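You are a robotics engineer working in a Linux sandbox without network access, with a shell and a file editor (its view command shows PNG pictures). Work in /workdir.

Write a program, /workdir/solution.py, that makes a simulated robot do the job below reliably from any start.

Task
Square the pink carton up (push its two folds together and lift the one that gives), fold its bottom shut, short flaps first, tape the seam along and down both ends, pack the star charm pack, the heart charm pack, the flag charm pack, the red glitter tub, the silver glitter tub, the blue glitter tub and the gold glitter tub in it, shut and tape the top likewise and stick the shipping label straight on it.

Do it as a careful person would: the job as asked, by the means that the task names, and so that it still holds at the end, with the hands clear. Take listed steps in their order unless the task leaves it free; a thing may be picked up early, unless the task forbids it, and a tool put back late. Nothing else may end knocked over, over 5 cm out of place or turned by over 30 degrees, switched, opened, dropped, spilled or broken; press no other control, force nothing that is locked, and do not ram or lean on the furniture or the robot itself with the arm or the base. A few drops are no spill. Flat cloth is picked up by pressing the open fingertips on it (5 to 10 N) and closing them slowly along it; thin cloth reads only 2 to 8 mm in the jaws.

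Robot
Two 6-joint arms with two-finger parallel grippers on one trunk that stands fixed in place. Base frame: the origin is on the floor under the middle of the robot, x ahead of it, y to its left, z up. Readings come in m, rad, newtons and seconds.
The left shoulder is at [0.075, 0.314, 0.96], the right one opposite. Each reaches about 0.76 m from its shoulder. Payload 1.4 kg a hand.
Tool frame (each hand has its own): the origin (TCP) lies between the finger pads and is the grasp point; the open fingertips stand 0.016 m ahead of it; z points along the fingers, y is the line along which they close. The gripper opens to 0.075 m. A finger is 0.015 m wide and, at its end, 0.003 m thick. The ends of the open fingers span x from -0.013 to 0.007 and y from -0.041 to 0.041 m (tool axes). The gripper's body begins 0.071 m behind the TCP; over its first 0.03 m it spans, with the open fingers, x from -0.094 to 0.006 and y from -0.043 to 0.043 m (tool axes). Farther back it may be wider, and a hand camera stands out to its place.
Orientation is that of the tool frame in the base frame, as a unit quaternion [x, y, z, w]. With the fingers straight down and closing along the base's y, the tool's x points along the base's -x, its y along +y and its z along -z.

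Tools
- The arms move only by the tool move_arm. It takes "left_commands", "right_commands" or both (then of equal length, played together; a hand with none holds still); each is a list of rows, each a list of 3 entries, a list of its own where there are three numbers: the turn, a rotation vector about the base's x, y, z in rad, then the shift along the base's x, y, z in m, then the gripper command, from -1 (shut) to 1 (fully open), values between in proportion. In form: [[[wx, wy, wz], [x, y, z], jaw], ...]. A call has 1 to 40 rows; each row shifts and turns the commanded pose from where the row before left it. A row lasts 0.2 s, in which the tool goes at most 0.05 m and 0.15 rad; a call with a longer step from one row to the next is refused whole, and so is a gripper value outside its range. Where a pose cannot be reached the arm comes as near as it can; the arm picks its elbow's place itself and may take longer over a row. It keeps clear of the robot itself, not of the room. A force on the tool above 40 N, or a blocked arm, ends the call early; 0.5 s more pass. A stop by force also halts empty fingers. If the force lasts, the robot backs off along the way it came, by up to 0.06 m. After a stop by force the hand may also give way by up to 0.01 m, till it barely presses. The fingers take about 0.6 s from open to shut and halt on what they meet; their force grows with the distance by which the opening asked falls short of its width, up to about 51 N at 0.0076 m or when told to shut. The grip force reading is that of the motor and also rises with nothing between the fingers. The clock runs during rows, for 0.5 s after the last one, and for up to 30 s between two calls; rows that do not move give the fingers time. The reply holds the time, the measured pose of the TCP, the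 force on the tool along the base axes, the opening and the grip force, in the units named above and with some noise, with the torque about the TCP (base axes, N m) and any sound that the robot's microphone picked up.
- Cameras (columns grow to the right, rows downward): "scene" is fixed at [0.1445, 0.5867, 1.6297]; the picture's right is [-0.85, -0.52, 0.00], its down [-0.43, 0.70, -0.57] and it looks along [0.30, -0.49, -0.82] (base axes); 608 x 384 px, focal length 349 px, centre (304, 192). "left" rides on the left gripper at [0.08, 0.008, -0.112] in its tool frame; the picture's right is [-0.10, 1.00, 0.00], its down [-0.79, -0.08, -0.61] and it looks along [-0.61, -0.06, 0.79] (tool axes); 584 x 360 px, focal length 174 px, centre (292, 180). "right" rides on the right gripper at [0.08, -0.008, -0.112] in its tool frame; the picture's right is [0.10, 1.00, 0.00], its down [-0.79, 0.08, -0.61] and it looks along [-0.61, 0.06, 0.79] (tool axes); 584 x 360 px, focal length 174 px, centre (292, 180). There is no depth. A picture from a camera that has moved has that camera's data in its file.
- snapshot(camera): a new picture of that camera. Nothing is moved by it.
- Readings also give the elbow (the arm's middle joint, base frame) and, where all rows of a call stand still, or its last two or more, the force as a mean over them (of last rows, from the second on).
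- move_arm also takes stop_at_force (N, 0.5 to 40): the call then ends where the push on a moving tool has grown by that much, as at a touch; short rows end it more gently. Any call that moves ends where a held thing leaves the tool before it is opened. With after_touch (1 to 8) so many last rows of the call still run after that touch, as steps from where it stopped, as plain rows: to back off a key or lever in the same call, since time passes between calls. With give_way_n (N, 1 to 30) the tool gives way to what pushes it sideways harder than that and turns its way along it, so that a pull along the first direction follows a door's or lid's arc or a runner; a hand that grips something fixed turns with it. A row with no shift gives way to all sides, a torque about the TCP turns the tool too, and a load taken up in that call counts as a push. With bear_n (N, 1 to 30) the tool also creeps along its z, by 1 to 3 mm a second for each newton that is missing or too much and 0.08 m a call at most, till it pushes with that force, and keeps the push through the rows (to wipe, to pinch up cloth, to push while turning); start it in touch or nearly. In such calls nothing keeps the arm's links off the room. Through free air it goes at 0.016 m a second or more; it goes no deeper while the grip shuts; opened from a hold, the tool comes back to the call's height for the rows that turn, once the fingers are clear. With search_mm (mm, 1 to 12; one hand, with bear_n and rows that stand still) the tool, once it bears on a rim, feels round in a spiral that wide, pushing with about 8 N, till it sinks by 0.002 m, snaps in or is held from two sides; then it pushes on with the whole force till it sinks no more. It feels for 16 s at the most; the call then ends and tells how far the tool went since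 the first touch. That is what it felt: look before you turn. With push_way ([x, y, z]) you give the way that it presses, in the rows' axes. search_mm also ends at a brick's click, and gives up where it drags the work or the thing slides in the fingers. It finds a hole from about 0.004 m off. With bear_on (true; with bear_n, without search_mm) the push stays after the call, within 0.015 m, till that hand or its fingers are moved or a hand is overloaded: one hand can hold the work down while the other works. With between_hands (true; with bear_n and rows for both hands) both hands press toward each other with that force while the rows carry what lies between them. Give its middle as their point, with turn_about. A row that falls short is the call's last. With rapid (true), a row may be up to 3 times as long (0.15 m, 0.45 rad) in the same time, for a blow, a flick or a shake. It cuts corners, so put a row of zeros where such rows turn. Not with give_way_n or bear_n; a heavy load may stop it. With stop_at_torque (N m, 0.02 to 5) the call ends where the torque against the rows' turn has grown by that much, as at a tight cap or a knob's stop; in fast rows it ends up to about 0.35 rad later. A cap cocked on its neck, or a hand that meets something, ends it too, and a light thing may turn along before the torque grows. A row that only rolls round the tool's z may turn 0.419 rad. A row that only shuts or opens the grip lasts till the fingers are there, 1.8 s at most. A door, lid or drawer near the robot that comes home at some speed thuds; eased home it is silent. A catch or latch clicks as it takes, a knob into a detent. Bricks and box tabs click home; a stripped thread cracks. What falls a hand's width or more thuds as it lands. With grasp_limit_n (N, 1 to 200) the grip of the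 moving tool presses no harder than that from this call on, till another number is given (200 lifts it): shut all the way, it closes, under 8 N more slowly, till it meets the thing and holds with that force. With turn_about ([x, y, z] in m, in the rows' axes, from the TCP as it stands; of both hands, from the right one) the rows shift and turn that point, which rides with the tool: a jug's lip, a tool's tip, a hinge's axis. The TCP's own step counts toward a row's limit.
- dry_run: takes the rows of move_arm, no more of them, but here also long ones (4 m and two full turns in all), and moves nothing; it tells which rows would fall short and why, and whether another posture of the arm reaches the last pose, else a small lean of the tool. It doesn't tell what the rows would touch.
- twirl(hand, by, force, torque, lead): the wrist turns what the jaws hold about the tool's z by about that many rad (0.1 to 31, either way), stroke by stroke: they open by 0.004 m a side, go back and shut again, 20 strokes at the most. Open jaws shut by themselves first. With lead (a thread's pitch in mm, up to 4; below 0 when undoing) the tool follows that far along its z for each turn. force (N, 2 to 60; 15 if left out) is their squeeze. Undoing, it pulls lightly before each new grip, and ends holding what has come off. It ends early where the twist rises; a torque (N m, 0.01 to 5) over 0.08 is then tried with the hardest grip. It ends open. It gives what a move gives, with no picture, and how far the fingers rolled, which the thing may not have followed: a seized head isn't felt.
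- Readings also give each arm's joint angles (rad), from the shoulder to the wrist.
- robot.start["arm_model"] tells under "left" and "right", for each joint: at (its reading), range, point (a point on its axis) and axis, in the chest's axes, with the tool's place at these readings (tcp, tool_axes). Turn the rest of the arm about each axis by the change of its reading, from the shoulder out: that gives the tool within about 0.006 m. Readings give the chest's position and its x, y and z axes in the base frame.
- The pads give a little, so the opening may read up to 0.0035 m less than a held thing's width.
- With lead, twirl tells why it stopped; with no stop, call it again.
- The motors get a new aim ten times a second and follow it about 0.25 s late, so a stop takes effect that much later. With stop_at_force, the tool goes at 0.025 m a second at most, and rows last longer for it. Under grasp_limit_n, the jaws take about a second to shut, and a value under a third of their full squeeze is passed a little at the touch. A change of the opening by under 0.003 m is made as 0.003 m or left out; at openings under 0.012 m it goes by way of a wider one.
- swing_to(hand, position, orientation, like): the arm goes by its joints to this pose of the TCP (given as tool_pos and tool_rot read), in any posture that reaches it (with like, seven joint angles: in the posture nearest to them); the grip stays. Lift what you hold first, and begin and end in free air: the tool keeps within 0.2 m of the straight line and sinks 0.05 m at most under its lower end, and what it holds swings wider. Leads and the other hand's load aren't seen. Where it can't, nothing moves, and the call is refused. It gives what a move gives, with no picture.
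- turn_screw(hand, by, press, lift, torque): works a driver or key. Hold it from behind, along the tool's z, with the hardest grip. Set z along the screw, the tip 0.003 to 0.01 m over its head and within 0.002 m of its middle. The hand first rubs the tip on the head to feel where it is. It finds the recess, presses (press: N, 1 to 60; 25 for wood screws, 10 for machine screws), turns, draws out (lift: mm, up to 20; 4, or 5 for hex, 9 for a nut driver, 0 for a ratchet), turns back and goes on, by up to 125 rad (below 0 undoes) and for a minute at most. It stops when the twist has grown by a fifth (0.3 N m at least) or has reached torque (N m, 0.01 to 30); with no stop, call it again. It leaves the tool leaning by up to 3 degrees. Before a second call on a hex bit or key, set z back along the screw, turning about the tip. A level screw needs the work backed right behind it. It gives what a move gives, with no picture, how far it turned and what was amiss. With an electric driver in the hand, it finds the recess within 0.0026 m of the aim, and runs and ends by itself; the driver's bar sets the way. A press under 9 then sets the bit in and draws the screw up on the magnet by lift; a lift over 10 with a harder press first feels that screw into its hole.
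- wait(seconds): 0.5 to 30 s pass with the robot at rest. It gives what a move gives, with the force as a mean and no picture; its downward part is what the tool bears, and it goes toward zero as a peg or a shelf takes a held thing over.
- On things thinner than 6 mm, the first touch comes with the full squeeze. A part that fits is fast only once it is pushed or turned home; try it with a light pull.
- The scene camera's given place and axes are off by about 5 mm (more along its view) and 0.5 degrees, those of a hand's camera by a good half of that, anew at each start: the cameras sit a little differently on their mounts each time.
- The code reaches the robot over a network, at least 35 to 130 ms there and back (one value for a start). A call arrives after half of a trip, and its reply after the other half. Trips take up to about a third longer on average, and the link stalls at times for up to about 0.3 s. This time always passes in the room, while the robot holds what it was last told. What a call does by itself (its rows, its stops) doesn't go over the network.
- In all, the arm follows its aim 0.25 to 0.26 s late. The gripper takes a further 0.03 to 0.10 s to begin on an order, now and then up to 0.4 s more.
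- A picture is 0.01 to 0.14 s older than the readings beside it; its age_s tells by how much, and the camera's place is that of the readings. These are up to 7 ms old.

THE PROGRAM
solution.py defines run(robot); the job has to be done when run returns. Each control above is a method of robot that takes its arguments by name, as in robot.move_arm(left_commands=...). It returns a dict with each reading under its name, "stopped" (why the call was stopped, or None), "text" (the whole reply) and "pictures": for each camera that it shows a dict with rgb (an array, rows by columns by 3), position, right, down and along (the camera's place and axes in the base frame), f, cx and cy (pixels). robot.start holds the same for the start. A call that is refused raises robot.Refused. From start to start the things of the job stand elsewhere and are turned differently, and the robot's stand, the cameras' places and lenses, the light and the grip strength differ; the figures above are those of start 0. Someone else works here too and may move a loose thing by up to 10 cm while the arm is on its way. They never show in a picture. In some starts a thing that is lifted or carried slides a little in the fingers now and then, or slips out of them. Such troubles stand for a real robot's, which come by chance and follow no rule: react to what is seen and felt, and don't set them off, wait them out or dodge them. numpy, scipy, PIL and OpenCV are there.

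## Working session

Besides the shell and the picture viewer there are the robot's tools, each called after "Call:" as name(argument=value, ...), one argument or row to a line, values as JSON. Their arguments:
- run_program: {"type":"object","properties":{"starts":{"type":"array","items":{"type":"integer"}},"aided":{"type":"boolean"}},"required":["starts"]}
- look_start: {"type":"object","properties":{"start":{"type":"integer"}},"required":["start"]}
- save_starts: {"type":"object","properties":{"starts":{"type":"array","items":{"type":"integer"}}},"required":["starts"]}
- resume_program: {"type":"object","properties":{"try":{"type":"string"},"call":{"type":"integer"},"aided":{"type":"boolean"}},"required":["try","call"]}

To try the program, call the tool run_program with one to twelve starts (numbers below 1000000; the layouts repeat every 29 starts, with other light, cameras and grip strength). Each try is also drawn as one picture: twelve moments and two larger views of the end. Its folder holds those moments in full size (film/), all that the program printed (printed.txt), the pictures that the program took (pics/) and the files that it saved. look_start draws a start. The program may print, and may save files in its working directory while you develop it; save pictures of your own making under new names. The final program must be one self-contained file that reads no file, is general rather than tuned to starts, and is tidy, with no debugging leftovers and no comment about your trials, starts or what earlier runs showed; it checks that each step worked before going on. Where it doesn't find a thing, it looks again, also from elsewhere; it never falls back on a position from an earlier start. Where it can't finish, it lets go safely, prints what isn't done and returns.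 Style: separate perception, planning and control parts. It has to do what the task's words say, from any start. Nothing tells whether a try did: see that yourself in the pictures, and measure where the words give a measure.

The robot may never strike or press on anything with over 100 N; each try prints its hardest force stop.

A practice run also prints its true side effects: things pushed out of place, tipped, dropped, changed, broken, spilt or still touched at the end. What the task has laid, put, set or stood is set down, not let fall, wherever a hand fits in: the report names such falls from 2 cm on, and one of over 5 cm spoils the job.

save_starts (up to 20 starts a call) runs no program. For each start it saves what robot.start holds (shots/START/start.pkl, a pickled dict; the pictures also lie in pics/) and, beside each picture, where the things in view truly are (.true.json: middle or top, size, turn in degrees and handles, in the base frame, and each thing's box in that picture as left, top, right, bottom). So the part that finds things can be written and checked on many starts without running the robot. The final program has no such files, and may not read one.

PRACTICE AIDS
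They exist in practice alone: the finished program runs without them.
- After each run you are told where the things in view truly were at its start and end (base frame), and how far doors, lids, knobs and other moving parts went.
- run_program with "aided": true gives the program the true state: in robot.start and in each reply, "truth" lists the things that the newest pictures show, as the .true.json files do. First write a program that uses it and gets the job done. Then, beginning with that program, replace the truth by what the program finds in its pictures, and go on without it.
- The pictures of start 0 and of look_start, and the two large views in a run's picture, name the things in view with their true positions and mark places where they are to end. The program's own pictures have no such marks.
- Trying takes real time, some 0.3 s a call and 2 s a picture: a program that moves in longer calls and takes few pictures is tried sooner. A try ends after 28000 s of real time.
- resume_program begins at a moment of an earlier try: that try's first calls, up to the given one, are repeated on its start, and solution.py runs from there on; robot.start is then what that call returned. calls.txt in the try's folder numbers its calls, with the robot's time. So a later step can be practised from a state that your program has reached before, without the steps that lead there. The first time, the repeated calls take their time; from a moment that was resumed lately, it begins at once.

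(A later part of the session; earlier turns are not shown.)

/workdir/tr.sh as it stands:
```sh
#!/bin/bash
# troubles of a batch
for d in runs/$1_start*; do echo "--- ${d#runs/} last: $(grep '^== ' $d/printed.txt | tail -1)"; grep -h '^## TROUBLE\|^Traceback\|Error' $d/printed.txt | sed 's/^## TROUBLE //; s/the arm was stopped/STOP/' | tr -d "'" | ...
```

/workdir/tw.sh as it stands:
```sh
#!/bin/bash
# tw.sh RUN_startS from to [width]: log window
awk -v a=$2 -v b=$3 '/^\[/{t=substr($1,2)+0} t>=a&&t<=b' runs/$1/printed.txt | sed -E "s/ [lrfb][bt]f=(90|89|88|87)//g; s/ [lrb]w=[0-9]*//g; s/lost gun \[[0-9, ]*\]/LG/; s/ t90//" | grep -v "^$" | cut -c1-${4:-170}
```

```bash
cd /workdir; for s in 34 40 47 53 44 50 52 31 33 39 45 54; do echo "--- $s"; grep -E "start:74|lay_strip:11[12]" runs/064_start$s/printed.txt | sed -E 's/ w22 G\([^)]*\)//; s/ dG\([^)]*\)//; s/ r\([^)]*\)//' | awk '{print}' | cut -c1-130 | head -12 | grep -v "start:74.*,-2[0-9]) Rt" ; done
```

```text
--- 34
[365] start:74 e(3,4,4) F(4,-3,-8) R(120,11,-2) Rt(118,11,-3) | C(562,-89,869) y141 t90 bbf=90 bw=90 fbf=90 rbf=90 rw=90
[366] lay_strip:111 e(5,1,-1) F(5,-4,-6) R(118,5,6) Rt(114,4,4) | C(562,-89,870) y141 t90 bbf=90 bw=90 fbf=90 rbf=90 rw=90
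[367] lay_strip:111 e(2,-4,-5) F(8,-1,2) R(103,-4,6) Rt(105,-8,7) | C(561,-88,866) y141 t90 bbf=90 bw=90 fbf=90 rbf=90 rw=90
[369] lay_strip:112 e(4,-3,0) F(4,0,4) R(81,0,8) Rt(83,-2,9) | C(561,-88,866) y141 t90 bbf=90 bw=90 fbf=90 rbf=90 rw=90
[370] lay_strip:112 e(1,2,1) F(5,0,4) R(41,2,8) Rt(43,0,9) | C(561,-88,866) y141 t90 bbf=90 bw=90 fbf=90 rbf=90 rw=90
[1071] start:74 e(3,7,7) F(3,-3,-4) R(122,16,1) Rt(120,16,2) | C(553,-96,792) y-41 t90 btf=90 bw=90 ftf=90 ltf=90 lw=90 rbf=90 rtf
[1072] lay_strip:111 e(-3,11,4) F(5,0,4) R(98,15,10) Rt(93,16,10) | C(553,-96,792) y-41 t90 btf=90 bw=90 ftf=90 ltf=90 lw=90 rbf=9
[1073] lay_strip:111 e(-1,5,-2) F(5,0,2) R(88,6,9) Rt(86,7,11) | C(553,-96,792) y-41 t90 btf=90 bw=90 ftf=90 ltf=90 lw=90 rbf=90 r
[1074] lay_strip:112 e(2,-1,-1) F(4,-1,3) R(75,2,8) Rt(77,2,10) | C(553,-96,792) y-41 t90 btf=90 bw=90 ftf=90 ltf=90 lw=90 rbf=90 
[1076] lay_strip:112 e(1,0,0) F(4,0,3) R(45,1,8) Rt(48,-1,11) | C(553,-96,792) y-41 t90 btf=90 bw=90 ftf=90 ltf=90 lw=90 rbf=90 rt
--- 40
[450] start:74 e(3,2,3) F(5,-3,-6) R(125,10,-3) Rt(125,7,-4) | C(489,53,867) y147 t90 bbf=90 bw=92 fbf=90 lbf=90 rbf=90 rw=88
[451] lay_strip:111 e(2,4,2) F(4,-1,-2) R(118,11,8) Rt(115,7,7) | C(490,53,866) y147 t90 bbf=90 bw=92 fbf=90 lbf=90 rbf=90 rw=88
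[452] lay_strip:111 e(-1,2,-2) F(4,2,4) R(97,4,9) Rt(97,1,10) | C(490,53,866) y147 t90 bbf=90 bw=92 fbf=90 lbf=90 rbf=90 rw=88
[454] lay_strip:112 e(2,-2,-1) F(5,1,4) R(75,0,8) Rt(78,-5,10) | C(490,53,866) y147 t90 bbf=90 bw=92 fbf=90 lbf=90 rbf=90 rw=88
[455] lay_strip:112 e(2,-1,0) F(4,1,4) R(46,1,9) Rt(47,-4,9) | C(490,53,866) y147 t90 bbf=90 bw=92 fbf=90 lbf=90 rbf=90 rw=88
[1208] start:74 e(3,5,5) F(4,-2,-4) R(124,14,-1) Rt(122,10,0) | C(506,-97,792) y-40 t90 btf=90 bw=93 ftf=90 ltf=90 lw=87 rbf=90 rt
[1209] lay_strip:111 e(2,4,1) F(4,-3,-3) R(118,10,7) Rt(118,8,7) | C(506,-97,792) y-40 t90 btf=90 bw=93 ftf=90 ltf=90 lw=87 rbf=90
[1210] lay_strip:111 e(-2,3,-2) F(5,0,2) R(93,3,9) Rt(94,2,10) | C(506,-97,792) y-40 t90 btf=90 bw=92 ftf=90 ltf=90 lw=87 rbf=90 r
[1211] lay_strip:112 e(1,2,-1) F(4,0,1) R(73,2,8) Rt(76,-1,10) | C(506,-97,792) y-40 t90 bbf=90 btf=90 bw=92 ftf=90 ltf=90 lw=87 r
[1213] lay_strip:112 e(0,1,0) F(3,1,3) R(42,1,9) Rt(44,-2,9) | C(506,-97,792) y-40 t90 btf=90 bw=92 ftf=90 ltf=90 lw=87 rbf=90 rtf
--- 47
[338] start:74 e(3,4,4) F(7,-3,-4) R(124,11,-2) Rt(118,8,-1) | C(514,-90,869) y140 t90 bbf=90 bw=90 fbf=90 lbf=90 rbf=90 rw=90
[339] lay_strip:111 e(4,1,-1) F(5,-3,-4) R(123,6,5) Rt(117,2,5) | C(514,-90,869) y140 t90 bbf=90 bw=90 fbf=90 lbf=90 rbf=90 rw=90
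[341] lay_strip:111 e(3,-3,-5) F(3,-2,-3) R(108,-3,7) Rt(106,-9,8) | C(513,-89,866) y140 t90 bbf=90 bw=90 fbf=90 lbf=90 rbf=90 rw=
[343] lay_strip:112 e(4,-2,0) F(4,-1,4) R(79,0,8) Rt(78,-4,10) | C(513,-89,866) y140 t90 bbf=90 bw=90 fbf=90 lbf=90 rbf=90 rw=90
[344] lay_strip:112 e(1,-1,0) F(4,2,4) R(45,1,8) Rt(44,-4,10) | C(513,-89,866) y140 t90 bbf=90 bw=90 fbf=90 lbf=90 rbf=90 rw=90
[936] start:74 e(2,5,7) F(5,-1,-2) R(121,14,1) Rt(116,11,2) | C(510,-92,792) y-41 t90 btf=90 bw=90 ftf=90 ltf=90 lw=90 rbf=90 rtf=
[937] lay_strip:111 e(-3,10,4) F(3,0,3) R(99,15,9) Rt(91,11,10) | C(510,-92,792) y-41 t90 btf=90 bw=90 ftf=90 ltf=90 lw=90 rbf=90 
[939] lay_strip:111 e(-2,3,-2) F(5,0,1) R(88,4,9) Rt(89,-1,10) | C(510,-92,792) y-41 t90 btf=90 bw=90 ftf=90 ltf=90 lw=90 rbf=90 r
[940] lay_strip:112 e(4,-2,-1) F(3,0,4) R(77,3,8) Rt(77,-2,10) | C(510,-92,792) y-41 t90 btf=90 bw=90 ftf=90 ltf=90 lw=90 rbf=90 r
[942] lay_strip:112 e(0,1,0) F(4,0,3) R(44,2,9) Rt(45,-2,11) | C(510,-92,792) y-41 t90 btf=90 bw=90 ftf=90 ltf=90 lw=90 rbf=90 rtf
--- 53
[416] start:74 e(2,3,3) F(5,-2,-7) R(121,9,-3) Rt(120,10,-4) | C(560,-92,869) y140 t90 bbf=90 bw=91 fbf=90 lbf=90 rbf=90 rw=89
[416] lay_strip:111 e(4,0,-2) F(4,-3,-5) R(119,4,5) Rt(116,1,3) | C(560,-92,869) y140 t90 bbf=90 bw=91 fbf=90 lbf=90 rbf=90 rw=89
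[418] lay_strip:111 e(1,-2,-3) F(6,-1,3) R(100,-2,8) Rt(104,-5,10) | C(560,-92,866) y140 t90 bbf=90 bw=91 fbf=90 lbf=90 rbf=90 rw=
[419] lay_strip:112 e(3,-2,-1) F(4,0,4) R(79,0,8) Rt(83,-1,9) | C(560,-92,866) y140 t90 bbf=90 bw=91 fbf=90 lbf=90 rbf=90 rw=89
[421] lay_strip:112 e(1,-1,0) F(5,0,3) R(44,-1,8) Rt(46,-4,9) | C(560,-92,866) y140 t90 bbf=90 bw=91 fbf=90 lbf=90 rbf=90 rw=89
[1106] start:74 e(2,3,3) F(5,-4,-8) R(122,10,-4) Rt(123,12,-9) | C(552,-90,792) y-40 t90 btf=90 bw=91 ftf=90 ltf=90 lw=89 rbf=90 r
[1107] lay_strip:111 e(2,2,0) F(4,-3,-3) R(119,7,7) Rt(121,6,1) | C(552,-90,792) y-40 t90 btf=90 bw=91 ftf=90 ltf=90 lw=89 rbf=90 
[1109] lay_strip:111 e(2,-5,-5) F(8,-1,1) R(109,-5,8) Rt(117,-7,3) | C(552,-90,792) y-40 t90 btf=90 bw=91 ftf=90 ltf=90 lw=89 rbf=
[1110] lay_strip:112 e(6,-5,3) F(4,0,4) R(87,0,13) Rt(94,-1,10) | C(552,-90,792) y-40 t90 btf=90 bw=91 ftf=90 ltf=90 lw=89 rbf=90 
[1112] lay_strip:112 e(1,2,1) F(5,0,2) R(41,4,14) Rt(49,4,11) | C(552,-90,792) y-40 t90 btf=90 bw=91 ftf=90 ltf=90 lw=89 rbf=90 rt
--- 44
[395] start:74 e(3,3,3) F(4,-3,-7) R(119,11,-4) Rt(115,11,-5) | C(562,-87,869) y140 t90 bbf=90 bw=90 fbf=90 rbf=90 rw=90
[396] lay_strip:111 e(5,-1,-4) F(6,-3,-6) R(118,2,2) Rt(113,0,-1) | C(561,-86,870) y140 t90 bbf=90 bw=90 fbf=90 rbf=90 rw=90
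[398] lay_strip:111 e(3,-7,-8) F(8,-2,1) R(108,-10,4) Rt(111,-12,4) | C(563,-88,866) y140 t90 bbf=90 bw=90 fbf=90 lbf=90 rbf=90 rw
[399] lay_strip:112 e(9,-10,1) F(5,0,5) R(98,-6,9) Rt(97,-8,10) | C(563,-88,866) y140 t90 bbf=90 bw=90 fbf=90 lbf=90 rbf=90 rw=90
[401] lay_strip:112 e(0,4,1) F(5,0,5) R(37,5,9) Rt(38,3,10) | C(563,-88,866) y140 t90 bbf=90 bw=90 fbf=90 lbf=90 rbf=90 rw=90
[1141] start:74 e(3,3,4) F(4,-3,-6) R(124,9,-2) Rt(122,10,-2) | C(552,-97,792) y-41 t90 btf=90 bw=90 ftf=90 ltf=90 lw=90 rbf=90 rt
[1142] lay_strip:111 e(1,5,1) F(3,-2,-3) R(115,10,7) Rt(112,10,8) | C(552,-97,792) y-41 t90 btf=90 bw=90 ftf=90 ltf=90 lw=90 rbf=9
[1144] lay_strip:111 e(2,-1,-2) F(5,0,0) R(104,0,9) Rt(105,-1,10) | C(552,-97,792) y-41 t90 btf=90 bw=90 ftf=90 ltf=90 lw=90 rbf=9
[1145] lay_strip:112 e(1,-3,-1) F(4,-1,3) R(76,-2,9) Rt(78,-2,10) | C(552,-97,792) y-41 t90 btf=90 bw=90 ftf=90 ltf=90 lw=90 rbf=9
[1147] lay_strip:112 e(1,-1,0) F(4,1,3) R(47,0,9) Rt(49,-1,10) | C(552,-97,792) y-41 t90 btf=90 bw=90 ftf=90 ltf=90 lw=90 rbf=90 r
--- 50
[475] start:74 e(3,4,1) F(4,-3,-8) R(114,11,-6) Rt(114,5,-6) | C(544,-99,871) y139 t90 bbf=90 bw=90 fbf=90 lbf=90 rbf=90 rw=90
[476] lay_strip:111 e(4,-1,-6) F(4,-4,-6) R(113,2,0) Rt(114,-3,-2) | C(543,-99,872) y139 t91 bbf=90 bw=90 fbf=90 lbf=90 rbf=90 rw=
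[478] lay_strip:111 e(5,-8,-11) F(10,-3,-1) R(106,-10,2) Rt(112,-16,2) | C(543,-99,872) y139 t91 bbf=90 bw=90 fbf=90 lbf=90 rbf=90
[479] lay_strip:112 e(11,-15,-7) F(8,-3,-1) R(105,-12,0) Rt(112,-18,1) | C(543,-99,872) y138 t91 bbf=90 bw=90 fbf=90 lbf=90 rbf=90
[481] lay_strip:112 e(14,-18,2) F(11,-7,-1) R(90,-11,9) Rt(102,-17,13) | C(538,-93,877) y138 t91 bbf=90 bw=90 fbf=90 lbf=90 rbf=90
[597] start:74 e(3,2,3) F(4,-5,-7) R(114,9,-4) Rt(116,5,-2) | C(537,60,870) y134 t91 bbf=90 bw=92 fbf=90 lbf=90 rbf=90 rw=88
[598] lay_strip:111 e(3,-1,-5) F(10,-2,-3) R(113,0,2) Rt(114,-6,2) | C(537,60,871) y134 t91 bbf=90 bw=92 fbf=90 lbf=90 rbf=90 rw=8
[600] lay_strip:111 e(5,-7,-7) F(9,2,0) R(106,-7,6) Rt(113,-13,7) | C(540,59,868) y134 t90 bbf=90 bw=92 fbf=90 lbf=90 rbf=90 rw=88
[601] lay_strip:112 e(8,-15,-5) F(8,0,3) R(101,-13,5) Rt(108,-17,7) | C(541,59,867) y134 t90 bbf=90 bw=92 fbf=90 lbf=90 rbf=90 rw=
[602] lay_strip:112 e(-2,5,3) F(5,2,6) R(35,7,7) Rt(40,4,10) | C(541,59,866) y134 t90 bbf=90 bw=92 fbf=90 lbf=90 rbf=90 rw=88
--- 52
[356] start:74 e(3,3,4) F(5,-4,-6) R(119,10,-2) Rt(118,9,-2) | C(561,-88,870) y140 t90 bbf=90 bw=90 fbf=90 lbf=90 rbf=90 rw=90
[357] lay_strip:111 e(4,0,1) F(6,-4,-3) R(118,6,7) Rt(112,3,6) | C(561,-88,868) y140 t90 bbf=90 bw=90 fbf=90 lbf=90 rbf=90 rw=90
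[358] lay_strip:111 e(0,0,-2) F(3,0,2) R(94,-1,9) Rt(97,-3,10) | C(560,-87,866) y141 t90 bbf=90 bw=90 fbf=90 lbf=90 rbf=90 rw=90
[360] lay_strip:112 e(2,-2,-1) F(5,0,3) R(73,-1,8) Rt(77,-3,10) | C(560,-87,866) y141 t90 bbf=90 bw=90 fbf=90 lbf=90 rbf=90 rw=90
[361] lay_strip:112 e(0,0,0) F(3,0,4) R(44,0,8) Rt(48,-3,9) | C(560,-87,866) y141 t90 bbf=90 bw=90 fbf=90 lbf=90 rbf=90 rw=90
[1025] start:74 e(3,6,7) F(3,-1,-5) R(123,15,1) Rt(123,14,1) | C(556,-100,792) y-41 t90 btf=90 bw=90 ftf=90 ltf=90 lw=90 rbf=90 rt
[1026] lay_strip:111 e(0,7,5) F(2,-1,0) R(109,13,11) Rt(104,9,11) | C(556,-100,792) y-41 t90 bbf=90 btf=90 bw=90 ftf=90 ltf=90 lw=
[1027] lay_strip:111 e(-2,5,-1) F(5,0,2) R(89,5,9) Rt(89,3,10) | C(556,-100,792) y-41 t90 bbf=90 btf=90 bw=90 ftf=90 ltf=90 lw=90 
[1028] lay_strip:112 e(3,0,0) F(5,-1,2) R(72,2,9) Rt(76,-2,10) | C(556,-100,792) y-41 t90 bbf=90 btf=90 bw=90 ftf=90 ltf=90 lw=90 
[1030] lay_strip:112 e(1,1,0) F(4,1,2) R(44,2,9) Rt(46,-2,10) | C(556,-100,792) y-41 t90 btf=90 bw=90 ftf=90 ltf=90 lw=90 rbf=90 r
--- 31
[525] start:74 e(3,4,4) F(4,-3,-8) R(121,12,-3) Rt(118,8,-2) | C(508,-86,870) y142 t90 bbf=90 bw=90 fbf=90 lbf=90 rbf=90 rw=90
[526] lay_strip:111 e(4,2,-1) F(6,-3,-2) R(119,7,6) Rt(116,2,6) | C(508,-86,870) y142 t90 bbf=90 bw=90 fbf=90 lbf=90 rbf=90 rw=90
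[527] lay_strip:111 e(2,0,-4) F(5,0,2) R(100,1,8) Rt(101,-4,9) | C(507,-86,866) y142 t90 bbf=90 bw=90 fbf=90 lbf=90 rbf=90 rw=90
[529] lay_strip:112 e(3,-1,-1) F(5,-1,4) R(76,2,8) Rt(79,-3,10) | C(507,-86,866) y142 t90 bbf=90 bw=90 fbf=90 lbf=90 rbf=90 rw=90
[530] lay_strip:112 e(1,1,0) F(3,-1,4) R(43,3,8) Rt(42,-3,9) | C(507,-86,866) y142 t90 bbf=90 bw=90 fbf=90 lbf=90 rbf=90 rw=90
[1109] start:74 e(1,4,6) F(3,-3,-5) R(124,11,0) Rt(122,8,1) | C(502,-92,792) y-41 t90 btf=90 bw=90 ftf=90 ltf=90 lw=90 rbf=90 rtf=
[1110] lay_strip:111 e(-1,6,4) F(2,-2,0) R(111,11,10) Rt(108,8,11) | C(502,-92,792) y-41 t90 bbf=90 btf=90 bw=90 ftf=90 ltf=90 lw=
[1111] lay_strip:111 e(-3,5,-1) F(4,1,3) R(89,5,9) Rt(87,2,11) | C(502,-92,792) y-41 t90 btf=90 bw=90 ftf=90 ltf=90 lw=90 rbf=90 r
[1113] lay_strip:112 e(0,0,-1) F(4,-1,3) R(72,1,9) Rt(76,-1,10) | C(502,-92,792) y-41 t90 btf=90 bw=90 ftf=90 ltf=90 lw=90 rbf=90 
[1114] lay_strip:112 e(0,1,0) F(3,0,2) R(43,1,9) Rt(46,-2,11) | C(502,-92,792) y-41 t90 btf=90 bw=90 ftf=90 ltf=90 lw=90 rbf=90 rt
--- 33
[383] start:74 e(4,4,2) F(4,-2,-7) R(122,11,-5) Rt(119,14,-4) | C(502,-94,868) y142 t90 bbf=90 bw=91 fbf=90 rbf=90 rw=89
[384] lay_strip:111 e(1,4,1) F(7,-4,2) R(113,8,7) Rt(109,8,7) | C(502,-94,866) y142 t90 bbf=90 bw=91 fbf=90 rbf=90 rw=89
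[386] lay_strip:111 e(1,2,-3) F(5,0,2) R(96,3,8) Rt(96,3,10) | C(502,-94,866) y142 t90 bbf=90 bw=91 fbf=90 rbf=90 rw=89
[387] lay_strip:112 e(3,-1,-1) F(4,-1,3) R(78,0,8) Rt(80,1,10) | C(502,-94,866) y142 t90 bbf=90 bw=91 fbf=90 rbf=90 rw=89
[388] lay_strip:112 e(1,1,0) F(3,0,4) R(44,2,8) Rt(46,2,10) | C(502,-94,866) y142 t90 bbf=90 bw=91 fbf=90 rbf=90 rw=89
[1044] start:74 e(2,4,4) F(4,-4,-5) R(125,12,-2) Rt(122,14,-1) | C(497,-98,792) y-41 t90 btf=90 bw=91 ftf=90 ltf=90 lw=89 rbf=90 r
[1045] lay_strip:111 e(1,5,2) F(3,-3,-2) R(116,11,8) Rt(115,10,9) | C(497,-98,792) y-41 t90 btf=90 bw=91 ftf=90 ltf=90 lw=89 rbf=9
[1046] lay_strip:111 e(-2,3,-2) F(5,1,0) R(93,3,9) Rt(94,3,10) | C(497,-98,792) y-41 t90 btf=90 bw=91 ftf=90 ltf=90 lw=89 rbf=90 r
[1048] lay_strip:112 e(1,-1,-1) F(4,0,3) R(74,0,8) Rt(77,0,10) | C(497,-98,792) y-41 t90 btf=90 bw=91 ftf=90 ltf=90 lw=89 rbf=90 r
[1049] lay_strip:112 e(1,-1,0) F(4,-1,3) R(46,1,8) Rt(48,1,10) | C(497,-98,792) y-41 t90 btf=90 bw=91 ftf=90 ltf=90 lw=89 rbf=90 r
--- 39
[397] start:74 e(2,2,3) F(4,-3,-7) R(117,8,-4) Rt(117,8,-5) | C(566,-84,870) y140 t90 bbf=90 bw=90 fbf=90 lbf=90 rbf=90 rw=90
[398] lay_strip:111 e(3,-2,-3) F(5,-4,-7) R(116,1,4) Rt(115,0,2) | C(565,-84,871) y140 t90 bbf=90 bw=90 fbf=90 lbf=90 rbf=90 rw=90
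[400] lay_strip:111 e(1,-5,-6) F(7,-2,1) R(103,-7,6) Rt(107,-7,6) | C(566,-84,866) y140 t90 bbf=90 bw=90 fbf=90 rbf=90 rw=90
[401] lay_strip:112 e(3,-4,1) F(4,-1,5) R(81,-2,8) Rt(84,-1,9) | C(566,-84,866) y140 t90 bbf=90 bw=90 fbf=90 rbf=90 rw=90
[403] lay_strip:112 e(-1,1,0) F(4,0,5) R(40,0,8) Rt(43,0,9) | C(566,-84,866) y140 t90 bbf=90 bw=90 fbf=90 rbf=90 rw=90
[1093] start:74 e(3,3,4) F(4,-2,-6) R(123,10,-2) Rt(121,5,-2) | C(556,-91,792) y-40 t90 btf=90 bw=90 ftf=90 ltf=90 lw=90 rbf=90 rt
[1094] lay_strip:111 e(1,5,2) F(8,-3,0) R(113,9,8) Rt(111,4,9) | C(556,-91,792) y-40 t90 btf=90 bw=90 ftf=90 ltf=90 lw=90 rbf=90 r
[1095] lay_strip:111 e(-1,1,-1) F(5,0,1) R(95,1,10) Rt(98,-3,10) | C(556,-91,792) y-40 t90 btf=90 bw=90 ftf=90 ltf=90 lw=90 rbf=90
[1097] lay_strip:112 e(1,-2,-1) F(5,-1,3) R(75,-1,9) Rt(80,-8,11) | C(556,-91,792) y-40 t90 btf=90 bw=90 ftf=90 ltf=90 lw=90 rbf=9
[1098] lay_strip:112 e(-1,-2,0) F(4,0,2) R(43,-2,9) Rt(48,-6,11) | C(556,-91,792) y-40 t90 btf=90 bw=90 ftf=90 ltf=90 lw=90 rbf=90
--- 45
[420] start:74 e(3,3,3) F(5,-4,-8) R(113,11,-3) Rt(111,8,-5) | C(556,-96,870) y140 t90 bbf=90 bw=90 fbf=90 lbf=90 rbf=90 rw=90
[422] lay_strip:111 e(4,0,-4) F(9,-4,-4) R(112,5,2) Rt(111,2,1) | C(555,-95,871) y140 t90 bbf=90 bw=90 fbf=90 lbf=90 rbf=90 rw=90
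[423] lay_strip:111 e(3,-5,-7) F(9,-2,0) R(100,-5,5) Rt(103,-10,5) | C(555,-96,866) y140 t90 bbf=90 bw=90 fbf=90 lbf=90 rbf=90 rw=
[425] lay_strip:112 e(8,-10,-1) F(6,-3,2) R(95,-6,7) Rt(101,-11,9) | C(555,-96,866) y140 t90 bbf=90 bw=90 fbf=90 lbf=90 rbf=90 rw=
[426] lay_strip:112 e(0,4,2) F(4,0,4) R(39,6,9) Rt(43,2,9) | C(555,-96,866) y140 t90 bbf=90 bw=90 fbf=90 lbf=90 rbf=90 rw=90
[1169] start:74 e(4,5,2) F(4,-4,-6) R(122,12,-4) Rt(124,10,-5) | C(557,-98,792) y-42 t90 btf=90 bw=90 ftf=90 ltf=90 lw=90 rbf=90 r
[1170] lay_strip:111 e(2,6,1) F(7,-2,-2) R(114,11,7) Rt(113,10,6) | C(557,-98,792) y-42 t90 btf=90 bw=90 ftf=90 ltf=90 lw=90 rbf=9
[1172] lay_strip:111 e(2,1,-3) F(7,-1,1) R(102,3,9) Rt(105,2,9) | C(557,-98,792) y-42 t90 btf=90 bw=90 ftf=90 ltf=90 lw=90 rbf=90 
[1174] lay_strip:112 e(3,1,-1) F(4,0,3) R(76,4,9) Rt(80,3,9) | C(557,-98,792) y-42 t90 btf=90 bw=90 ftf=90 ltf=90 lw=90 rbf=90 rtf
[1175] lay_strip:112 e(-1,1,0) F(2,0,2) R(44,1,9) Rt(49,-2,10) | C(557,-98,792) y-42 t90 btf=90 bw=90 ftf=90 ltf=90 lw=90 rbf=90 r
--- 54
[418] start:74 e(4,4,3) F(4,-3,-7) R(120,11,-3) Rt(118,12,-2) | C(508,-84,869) y142 t90 bbf=90 bw=90 fbf=90 lbf=90 rbf=90 rw=90
[419] lay_strip:111 e(2,3,0) F(4,-2,-4) R(112,7,6) Rt(111,4,5) | C(507,-83,866) y142 t90 bbf=90 bw=90 fbf=90 lbf=90 rbf=90 rw=90
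[420] lay_strip:111 e(1,0,-3) F(5,1,2) R(96,0,9) Rt(100,0,10) | C(507,-83,866) y142 t90 bbf=90 bw=90 fbf=90 lbf=90 rbf=90 rw=90
[422] lay_strip:112 e(2,-2,-1) F(4,-1,4) R(75,-3,8) Rt(78,-5,9) | C(507,-83,866) y142 t90 bbf=90 bw=90 fbf=90 lbf=90 rbf=90 rw=90
[423] lay_strip:112 e(1,-1,0) F(4,0,3) R(45,1,8) Rt(48,-1,9) | C(507,-83,866) y142 t90 bbf=90 bw=90 fbf=90 lbf=90 rbf=90 rw=90
[1052] start:74 e(2,3,5) F(3,-3,-5) R(121,10,-1) Rt(121,9,0) | C(501,-99,792) y-40 t90 btf=90 bw=90 ftf=90 ltf=90 lw=90 rbf=90 rtf
[1054] lay_strip:111 e(0,5,3) F(5,-2,-1) R(110,10,9) Rt(109,9,10) | C(501,-99,792) y-40 t90 btf=90 bw=90 ftf=90 ltf=90 lw=90 rbf=9
[1055] lay_strip:111 e(-2,2,-2) F(3,-1,0) R(90,2,9) Rt(96,1,10) | C(501,-99,792) y-40 t90 btf=90 bw=90 ftf=90 ltf=90 lw=90 rbf=90 
[1057] lay_strip:112 e(2,-2,-1) F(4,-1,2) R(76,0,8) Rt(80,-1,10) | C(501,-99,792) y-40 t90 btf=90 bw=90 ftf=90 ltf=90 lw=90 rbf=90
[1058] lay_strip:112 e(1,0,0) F(3,0,2) R(45,1,8) Rt(49,0,10) | C(501,-99,792) y-40 t90 btf=90 bw=90 ftf=90 ltf=90 lw=90 rbf=90 rtf
```

```bash
cd /workdir; ./tr.sh 064 200 | grep -A22 "start50" | cut -c1-220 | head -40;  ./tw.sh 064_start50 500 700 200 | cut -c1-200 | grep -v "pack \[\|tub \[\|heard': 'rip" | head -110
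```

```text
--- 064_start50 last: == 8 fold the bottom's long flaps: t=391.7 call 345
call 98 t=149 square the carton up: the carton has been moved [cleared:55, square:55, check_unmoved:101, expect:18]
call 114 t=166 square the carton up: the carton has been moved [cleared:55, square:55, check_unmoved:101, expect:18]
call 130 t=184 square the carton up: the carton has been moved [cleared:55, square:55, check_unmoved:101, expect:18]
call 478 t=508 tape the bottom: the roller doesnt get round the edge [tape:133, lay_strip:116, round_edge:105]
call 586 t=613 tape the bottom: STOP: right hand out of reach, approached as far as the arm can [tape:133, lay_strip:114, roll:46, press:41, go_on:31]
call 588 t=614 tape the bottom: STOP: left hand out of reach, approached as far as the arm can [tape:133, lay_strip:114, roll:46, press:41, go_on:31]
call 590 t=616 tape the bottom: STOP: right hand out of reach, approached as far as the arm can [tape:133, lay_strip:114, roll:46, press:41, go_on:31]
call 592 t=616 tape the bottom: STOP: stopped in row 2 (left hand): the arm was blocked (forearm on the other arm); the commanded pose is [tape:133, lay_strip:114, roll:46, press:41, go_on:31]
call 735 t=755 tape the bottom: STOP: right hand out of reach, approached as far as the arm can [tape:133, lay_strip:114, roll:46, press:41, go_on:31]
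call 737 t=756 tape the bottom: STOP: left hand out of reach, approached as far as the arm can [tape:133, lay_strip:114, roll:46, press:41, go_on:31]
call 739 t=757 tape the bottom: STOP: right hand out of reach, approached as far as the arm can [tape:133, lay_strip:114, roll:46, press:41, go_on:31]
call 741 t=758 tape the bottom: STOP: right hand out of reach, approached as far as the arm can [tape:133, lay_strip:114, roll:46, press:41, go_on:31]
call 743 t=759 tape the bottom: STOP: right hand out of reach, approached as far as the arm can [recover:77, let_go:68, back_off:52, move:139, play:162]
call 746 t=761 withdraw: STOP: right hand out of reach, approached as far as the arm can [let_go:68, back_off:52, move:139, play:162]
--- 064_start52 last: == 26 put the gun back: t=1160.0 call 1078
--- 064_start53 last: == 26 put the gun back: t=1269.2 call 1154
--- 064_start54 last: == 26 put the gun back: t=1196.2 call 1072
[500] round_edge:97 r(288,27,1049) e(1,2,-1) F(1,0,-6) w22 G(6,10,-2) R(-141,4,-17) dG(0,-8,0) Rt(-140,-27,-15) | C(544,18,866) y120 bbf=49 lbf=114 rbf=92
[501] round_edge:98 r(286,24,1030) e(-1,-2,-2) F(1,-2,-1) w22 G(5,9,-5) R(-139,-4,-35) dG(1,-8,0) Rt(-138,-33,-29) | C(544,18,866) y120 bbf=49 lbf=114 rbf=92
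[502] round_edge:100 r(297,16,1029) e(0,-2,-3) F(0,5,-3) w22 G(6,7,-4) R(-127,-5,-38) dG(1,-8,0) Rt(-129,-33,-33) | C(544,18,866) y120 bbf=49 lbf=114 rbf=92
[503] round_edge:101 r(304,6,1034) e(4,-9,2) F(0,4,-3) w22 G(5,11,-6) R(-106,-12,-22) dG(0,-8,1) Rt(-102,-44,-13) | C(544,18,866) y120 bbf=49 lbf=114 rbf=92
[505] round_edge:97 r(299,16,1049) e(2,-3,0) F(0,0,-7) w22 G(5,9,-2) R(-125,-1,-16) dG(0,-8,0) Rt(-124,-31,-13) | C(544,18,866) y120 bbf=49 lbf=114 rbf=92
[506] round_edge:98 r(295,17,1030) e(-2,-1,-1) F(0,0,-1) w22 G(5,9,-5) R(-128,-5,-34) dG(1,-8,0) Rt(-127,-33,-29) | C(544,18,866) y120 bbf=49 lbf=114 rbf=92
[507] round_edge:100 r(309,7,1027) e(-1,1,-4) F(1,4,-3) w22 G(6,7,-5) R(-113,-2,-39) dG(1,-8,0) Rt(-113,-29,-34) | C(544,18,866) y120 bbf=49 lbf=114 rbf=92
[508] round_edge:101 r(319,-4,1035) e(6,-8,3) F(0,4,-4) w22 G(5,11,-6) R(-89,-8,-22) dG(0,-8,1) Rt(-85,-39,-12) | C(544,18,866) y120 bbf=49 lbf=114 rbf=92
## TROUBLE call 478 t=508 tape the bottom: the roller doesn't get round the edge ['tape:133', 'lay_strip:116', 'round_edge:105']
Trying again: the roller doesn't get round the edge.
[510] back_off:52 l(494,-61,953) e(-2,2,-5) F(6,-3,-2) w0 r(297,-12,1083) e(0,1,-3) F(1,-1,-8) w22 G(6,9,-3) R(-100,-28,26) dG(1,-8,0) Rt(-101,-58,30) | C(544,28,866) y122 bbf=46 fbf=53
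[520] lower:259 r(481,-602,773) e(-1,0,0) F(-2,2,-3) w22 G(2,-4,-7) R(358,-154,-139) dG(2,-9,0) Rt(354,-154,-110) | C(544,28,866) y122 bbf=46 fbf=53
[521] lower:261 r(480,-602,761) e(-2,0,1) F(-4,4,4) w22 G(0,-7,-3) R(358,-155,-148) dG(0,-6,0) Rt(353,-150,-131) | C(544,28,866) y122 bbf=46 fbf=53
[522] lower:264 r(481,-601,761) e(-1,1,1) F(-1,-1,5) w22 G(1,-5,-3) R(357,-153,-148) dG(0,-6,0) Rt(353,-150,-131) | C(544,28,866) y122 bbf=46 fbf=53
[524] let_go:41 r(482,-602,762) e(0,0,1) F(1,-1,2) w60 | C(544,28,866) y122 bbf=46 fbf=53
[525] let_go:42 r(477,-610,827) e(3,-3,-4) F(1,0,-2) w60 | C(544,28,866) y122 bbf=46 fbf=53
   gun [95] (524,-551,769) y40 d(6,0,0) err(5,-6,0) -0.9
   carton [96, 97, 98] (488,-149) y-36 l-15 f(90,90,90,90) a0.01 n3 err(-26,-135,1) 10.3 | C(542,57,866) y134 bbf=46 fbf=51
   carton [96, 97, 98] (485,0) y-46 l1 f(90,91,90,90) a0.55 n144 err(-1,-4,1) -0.4 | C(542,57,866) y134 bbf=46 fbf=51
   carton [96, 97, 98] (505,-152) y-46 l1 f(55,26,88,88) a0.06 n12 err(19,-157,1) -0.3 | C(542,57,866) y134 bbf=46 fbf=51
   carton [96, 97, 98] (484,1) y-47 l0 f(56,50,88,88) a0.71 n183 err(-2,-4,1) -0.7 | C(542,57,866) y134 bbf=46 fbf=51
   carton [99, 100, 101] (485,5) y-46 l1 f(60,45,88,88) a0.77 n244 err(0,0,1) -0.4 | C(542,57,866) y134 bbf=46 fbf=51
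   gun [102] (531,-549,769) y41 d(6,-3,0) err(12,-4,0) 0.3
[542] descend:25 r(494,-600,784) e(-3,2,-3) F(1,0,2) w60 | C(542,57,866) y134 bbf=46 fbf=51
[544] descend:27 r(507,-603,777) e(6,-4,9) F(-1,0,2) w60 | C(542,57,866) y134 bbf=46 fbf=51
[544] descend:31 r(504,-601,767) e(3,-3,4) F(-1,0,1) w60 | C(542,57,866) y134 bbf=46 fbf=51
[547] grip:35 r(502,-600,766) e(1,-2,3) F(-6,6,1) w22 | C(542,57,866) y134 bbf=46 fbf=51
[548] take:222 r(503,-603,799) e(2,-5,-4) F(3,-4,-7) w22 G(6,0,-17) R(498,-211,-118) dG(-4,0,0) Rt(493,-215,-98) | C(542,57,866) y134 bbf=46 fbf=51
[550] lower:259 r(499,-597,805) e(15,3,27) F(-5,1,16) w22 G(49,-50,36) R(504,-215,-87) dG(-2,-2,-2) Rt(438,-219,-115) | C(542,57,866) y134 bbf=46 fbf=51
[552] lower:261 r(483,-573,787) e(-1,27,21) F(-8,2,27) w22 G(24,-26,20) R(481,-212,-103) dG(6,2,-1) Rt(448,-212,-133) | C(542,57,866) y134 bbf=46 fbf=51
[553] lower:264 r(486,-596,768) e(2,4,2) F(-5,6,0) w22 G(2,-1,1) R(497,-222,-143) dG(0,2,0) Rt(496,-223,-149) | C(542,57,866) y134 bbf=46 fbf=51
[555] let_go:41 r(486,-599,767) e(1,1,1) F(2,-2,1) w60 | C(542,57,866) y134 bbf=46 fbf=51
[556] let_go:42 r(475,-611,832) e(4,-2,-5) F(0,-1,-2) w60 | C(542,57,866) y134 bbf=46 fbf=51
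   gun [103] (523,-550,769) y36 d(6,1,0) err(4,0,0) 0.2
   gun [104] (523,-557,769) y35 d(-5,-5,0) err(4,-7,0) -0.7
[564] descend:25 r(484,-604,789) e(-1,0,1) F(-1,1,2) w60 | C(542,57,866) y134 bbf=46 fbf=51
[565] descend:27 r(486,-603,769) e(-2,-1,1) F(1,-3,4) w60 | C(542,57,866) y134 bbf=46 fbf=51
[566] descend:31 r(487,-605,763) e(-1,-3,0) F(-6,3,5) w60 | C(542,57,866) y134 bbf=46 fbf=51
[568] grip:35 r(488,-605,762) e(0,-2,-1) F(-1,-1,5) w22 | C(542,57,866) y134 bbf=46 fbf=51
[570] take:222 r(488,-609,793) e(0,-6,-10) F(1,-1,-6) w22 G(2,-10,-1) R(513,-230,-123) dG(1,-4,0) Rt(504,-224,-114) | C(542,57,866) y134 bbf=46 fbf=51
   in hand [105] d(1,0,3)(0,-1,0) roller err(0,0,-6)
   carton [106, 107] (486,5) y-46 l1 f(55,49,88,88) a0.85 n179 err(0,0,1) 0.2 | C(542,57,866) y134 bbf=46 fbf=51
[582] hold_shut:218 l(429,63,981) e(-2,1,-1) F(0,1,1) w75 G(1,3,-1) R(161,-16,-6) dG(-1,0,0) Rt(163,-20,-5) | C(542,57,866) y134 bbf=46 fbf=51
[583] hold_shut:221 l(432,61,969) e(0,-1,0) F(2,0,2) w62 G(1,3,-1) R(161,-16,-6) dG(-1,0,0) Rt(163,-20,-5) | C(541,57,866) y134 bbf=54 fbf=53
[584] hold_shut:221 l(431,62,957) e(0,0,-1) F(1,-1,6) w49 G(2,3,0) R(161,-16,-6) dG(0,0,0) Rt(161,-21,-6) | C(542,57,866) y134 bbf=66 fbf=67
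[586] hold_shut:221 l(432,62,945) e(0,0,-2) F(-1,0,7) w42 G(2,3,-1) R(161,-16,-7) dG(0,0,0) Rt(161,-21,-6) | C(542,57,866) y134 bbf=79 fbf=79
[587] hold_shut:221 l(431,62,934) e(-1,0,-1) F(0,0,9) w39 G(2,3,-1) R(161,-16,-7) dG(0,0,0) Rt(161,-21,-6) | C(541,57,867) y134
[588] start:67 r(576,-80,1052) e(-3,-2,-14) F(7,1,-4) w22 G(-6,2,-6) R(137,-12,-69) dG(-1,1,1) Rt(145,-9,-63) | C(542,57,867) y134
[590] start:68 l(431,62,934) e(0,0,-2) F(-3,2,9) w39 G(-1,5,-2) R(140,-4,-64) dG(2,0,0) Rt(144,-6,-62) | C(542,57,866) y134
[591] start:70 r(576,-71,1071) e(3,1,5) F(8,2,-2) w22 G(0,3,-1) R(133,7,-51) dG(2,-1,0) Rt(135,4,-50) | C(542,57,866) y134
[592] start:71 r(570,-64,1070) e(1,4,4) F(9,-2,-1) w22 G(-1,4,-2) R(121,7,-52) dG(1,0,-1) Rt(122,5,-51) | C(540,58,868) y134
[593] start:71 r(568,-62,1070) e(2,3,4) F(11,-1,-1) w22 G(-1,4,-1) R(119,7,-52) dG(1,0,0) Rt(122,5,-51) | C(540,58,868) y134
[594] start:72 r(566,-59,1082) e(3,2,2) F(4,-4,-7) w22 G(0,4,0) R(118,9,-40) dG(0,0,-1) Rt(118,5,-40) | C(539,59,869) y134
[595] start:74 r(563,-56,1100) e(3,2,3) F(4,-4,-7) w22 G(-1,4,-1) R(116,9,-22) dG(0,0,0) Rt(118,6,-21) | C(538,60,870) y134 t91
[597] start:74 r(557,-49,1117) e(3,2,3) F(4,-5,-7) w22 G(0,4,-1) R(114,9,-4) dG(0,0,-1) Rt(116,5,-2) | C(537,60,870) y134 t91
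[598] lay_strip:111 r(551,-47,1122) e(3,-1,-5) F(10,-2,-3) w22 G(1,5,-1) R(113,0,2) dG(0,-1,-1) Rt(114,-6,2) | C(537,60,871) y134 t91
[600] lay_strip:111 r(538,-38,1124) e(5,-7,-7) F(9,2,0) w22 G(-2,7,-1) R(106,-7,6) dG(0,-1,1) Rt(113,-13,7) | C(540,59,868) y134
[601] lay_strip:112 r(524,-28,1121) e(8,-15,-5) F(8,0,3) w22 G(-2,7,-2) R(101,-13,5) dG(2,-1,0) Rt(108,-17,7) | C(541,59,867) y134
[602] lay_strip:112 r(491,16,1126) e(-2,5,3) F(5,2,6) w22 G(-1,5,-3) R(35,7,7) dG(1,-1,0) Rt(40,4,10) | C(541,59,866) y134
[605] steady:85 l(515,75,960) e(7,2,-1) F(-6,1,-2) w0 G(-1,5,-3) R(34,7,7) dG(1,-1,0) Rt(39,3,10) | C(541,59,866) y134
[607] steady:87 l(500,76,930) e(-8,3,-6) F(-4,1,16) w0 G(-1,5,-3) R(33,7,7) dG(1,0,0) Rt(39,3,10) | C(541,59,866) y134
[610] lay_strip:114 r(436,71,1118) e(-4,5,4) F(-2,-2,3) w22 G(0,4,-3) R(-17,7,7) dG(0,-1,0) Rt(-13,2,10) | C(541,59,866) y134
[612] lay_strip:114 r(394,103,1102) e(7,-17,6) F(6,-15,4) w22 G(-3,8,-4) R(-33,-11,7) dG(2,-1,0) Rt(-26,-16,10) | C(545,63,866) y134
      ! {'right hand out of reach, approached as far as the arm can': 'row 1 (row 1: the arm would meet the other arm; short by 0.01 m and 0.017 rad)'}
## TROUBLE call 586 t=613 tape the bottom: the arm was stopped: right hand out of reach, approached as far as the arm can ['tape:133', 'lay_strip:114', 'roll:46', 'press:41', 'go_on:31']
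[613] lay_strip:114 r(393,104,1100) e(-1,1,-2) F(4,-18,4) w22 G(-4,9,-6) R(-37,-12,3) dG(1,-1,1) Rt(-26,-16,10) | C(545,63,866) y134
      ! {'left hand out of reach, approached as far as the arm can': 'row 1 (row 1: the arm would meet the other arm; short by 0.027 m and 0.14 rad)', 'right hand out of reach, a
## TROUBLE call 588 t=614 tape the bottom: the arm was stopped: left hand out of reach, approached as far as the arm can ['tape:133', 'lay_strip:114', 'roll:46', 'press:41', 'go_on:31']
[614] lay_strip:114 r(393,104,1100) e(-1,1,-2) F(4,-18,5) w22 G(-4,9,-6) R(-37,-12,3) dG(1,-1,1) Rt(-26,-16,10) | C(545,63,866) y134
      ! {'right hand out of reach, approached as far as the arm can': 'row 1 (row 1: the arm would meet the other arm; short by 0.01 m and 0.017 rad)'}
## TROUBLE call 590 t=616 tape the bottom: the arm was stopped: right hand out of reach, approached as far as the arm can ['tape:133', 'lay_strip:114', 'roll:46', 'press:41', 'go_on:31']
[616] lay_strip:114 r(393,103,1100) e(-1,1,-2) F(4,-18,5) w22 G(-4,8,-6) R(-37,-12,3) dG(1,-1,0) Rt(-26,-16,10) | C(545,63,866) y134
      ! {'stopped': 'stopped in row 2 (left hand): the arm was blocked (forearm on the other arm); the commanded pose is now the measured one', 'stopped in row 2 (left hand)': 't
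## TROUBLE call 592 t=616 tape the bottom: the arm was stopped: stopped in row 2 (left hand): the arm was blocked (forearm on the other arm); the commanded pose is ['tape:133', 'lay_strip:114', 'roll:
[616] lay_strip:114 r(395,100,1101) e(-1,1,-2) F(2,0,1) w22 G(-3,6,-5) R(-31,-13,5) dG(1,-1,0) Rt(-25,-17,11) | C(545,62,866) y134
Trying again: the arm was stopped: stopped in row 2 (left hand): the arm was blocked (forearm on the other arm); the commanded pose is now the measured one.
[618] back_off:52 l(507,97,991) e(4,0,-2) F(-7,1,-2) w0 r(371,98,1156) e(-2,6,2) F(-3,-6,-8) w22 G(0,5,-1) R(-50,-27,58) dG(0,-1,0) Rt(-46,-33,59) | C(543,60,866) y134
      ! {'heard': 'snap'}
[628] lower:259 r(478,-602,773) e(-3,0,1) F(1,1,-2) w22 G(-1,-7,0) R(498,-236,-139) dG(0,-3,0) Rt(493,-229,-132) | C(543,60,866) y134
[629] lower:261 r(483,-599,762) e(2,3,2) F(-6,5,1) w22 G(0,-6,1) R(496,-229,-142) dG(1,-2,0) Rt(491,-225,-137) | C(543,60,866) y134
[630] lower:264 r(483,-599,763) e(1,3,2) F(4,-5,0) w22 G(0,-6,1) R(496,-230,-142) dG(1,-3,0) Rt(491,-225,-137) | C(543,60,866) y134
[632] let_go:41 r(482,-599,761) e(0,3,1) F(4,-6,0) w60 | C(543,60,866) y134
[633] let_go:42 r(478,-608,827) e(4,-1,-3) F(0,-1,-1) w60 | C(543,60,866) y134
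   gun [108] (523,-549,769) y42 d(6,2,0) err(4,-6,0) -0.9
   carton [109, 110, 111] (489,8) y-46 l1 f(90,90,90,90) a0.84 n224 err(2,1,1) 0.3 | C(543,60,866) y134
   carton [109, 110, 111] (489,8) y-46 l1 f(90,90,90,90) a0.84 n224 err(2,1,1) 0.3 | C(543,60,866) y134
   carton [109, 110, 111] (489,9) y-46 l2 f(78,77,88,88) a0.82 n228 err(2,1,1) 0.5 | C(543,60,866) y134
   carton [109, 110, 111] (489,9) y-46 l2 f(78,77,88,88) a0.82 n228 err(2,1,1) 0.5 | C(543,60,866) y134
   carton [112, 113, 114] (487,9) y-45 l2 f(90,90,90,90) a0.91 n318 err(0,2,1) 0.5 | C(543,60,866) y134
[651] descend:25 r(474,-657,791) e(-2,2,1) F(-1,-1,1) w0 | C(543,60,866) y134
[652] descend:27 r(480,-661,771) e(1,-1,1) F(-1,0,2) w0 | C(543,60,866) y134
[653] descend:31 r(479,-661,766) e(1,0,0) F(-1,0,2) w0 | C(543,60,866) y134
[655] swing:312 r(465,-655,776) e(25,-17,11) F(7,-3,4) w0 | C(543,60,866) y134
[656] swing:312 r(400,-600,761) e(-8,6,-5) F(4,-4,1) w0 | C(543,60,866) y134
[658] swing:312 r(373,-558,759) e(-14,9,-7) F(3,-3,-2) w0 | C(543,60,866) y134
[659] swing:312 r(371,-523,764) e(-6,0,-1) F(3,-2,-1) w0 | C(543,60,866) y134
[660] swing:312 r(379,-480,766) e(-1,0,0) F(3,-3,-2) w0 | C(543,60,866) y134
[662] let_go:41 r(380,-481,766) e(-1,-2,0) F(1,0,0) w0 | C(543,60,866) y134
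[664] let_go:42 r(375,-496,834) e(3,-4,-1) F(0,1,-2) w0 | C(543,60,866) y134
   LG (489,-483,769) y-25 roll 0 true [0.491, -0.482, 0.769] y-24.0 t0
   LG (489,-483,769) y-25 roll 0 true [0.491, -0.482, 0.769] y-24.0 t0
   gun [120] (492,-484,769) y-24 d(3,0,0) err(1,-2,0) -0.3
[683] descend:25 r(426,-473,785) e(-5,2,-3) F(-4,0,2) w60 | C(543,60,866) y134
[684] descend:27 r(437,-479,769) e(2,-2,1) F(-2,2,3) w60 | C(543,60,866) y134
[685] descend:31 r(437,-478,765) e(2,-1,2) F(0,0,2) w60 | C(543,60,866) y134
[687] grip:35 r(439,-479,765) e(4,-2,3) F(-1,0,3) w22 | C(543,60,866) y134
[688] take:222 r(440,-482,804) e(5,-4,1) F(0,1,-6) w22 G(3,-5,5) R(512,-342,-105) dG(0,2,0) Rt(505,-341,-114) | C(543,60,866) y134
[693] lower:259 r(484,-596,776) e(-4,2,-1) F(0,-1,-2) w22 G(5,-2,5) R(496,-240,-141) dG(1,1,0) Rt(492,-243,-149) | C(543,60,866) y134
[694] lower:261 r(488,-594,769) e(0,4,3) F(-4,2,6) w22 G(4,-2,4) R(496,-236,-142) dG(0,1,0) Rt(493,-238,-149) | C(543,60,866) y134
[695] lower:264 r(487,-594,769) e(0,4,3) F(3,-3,5) w22 G(4,-1,5) R(495,-236,-142) dG(0,1,0) Rt(493,-238,-149) | C(543,60,866) y134
```

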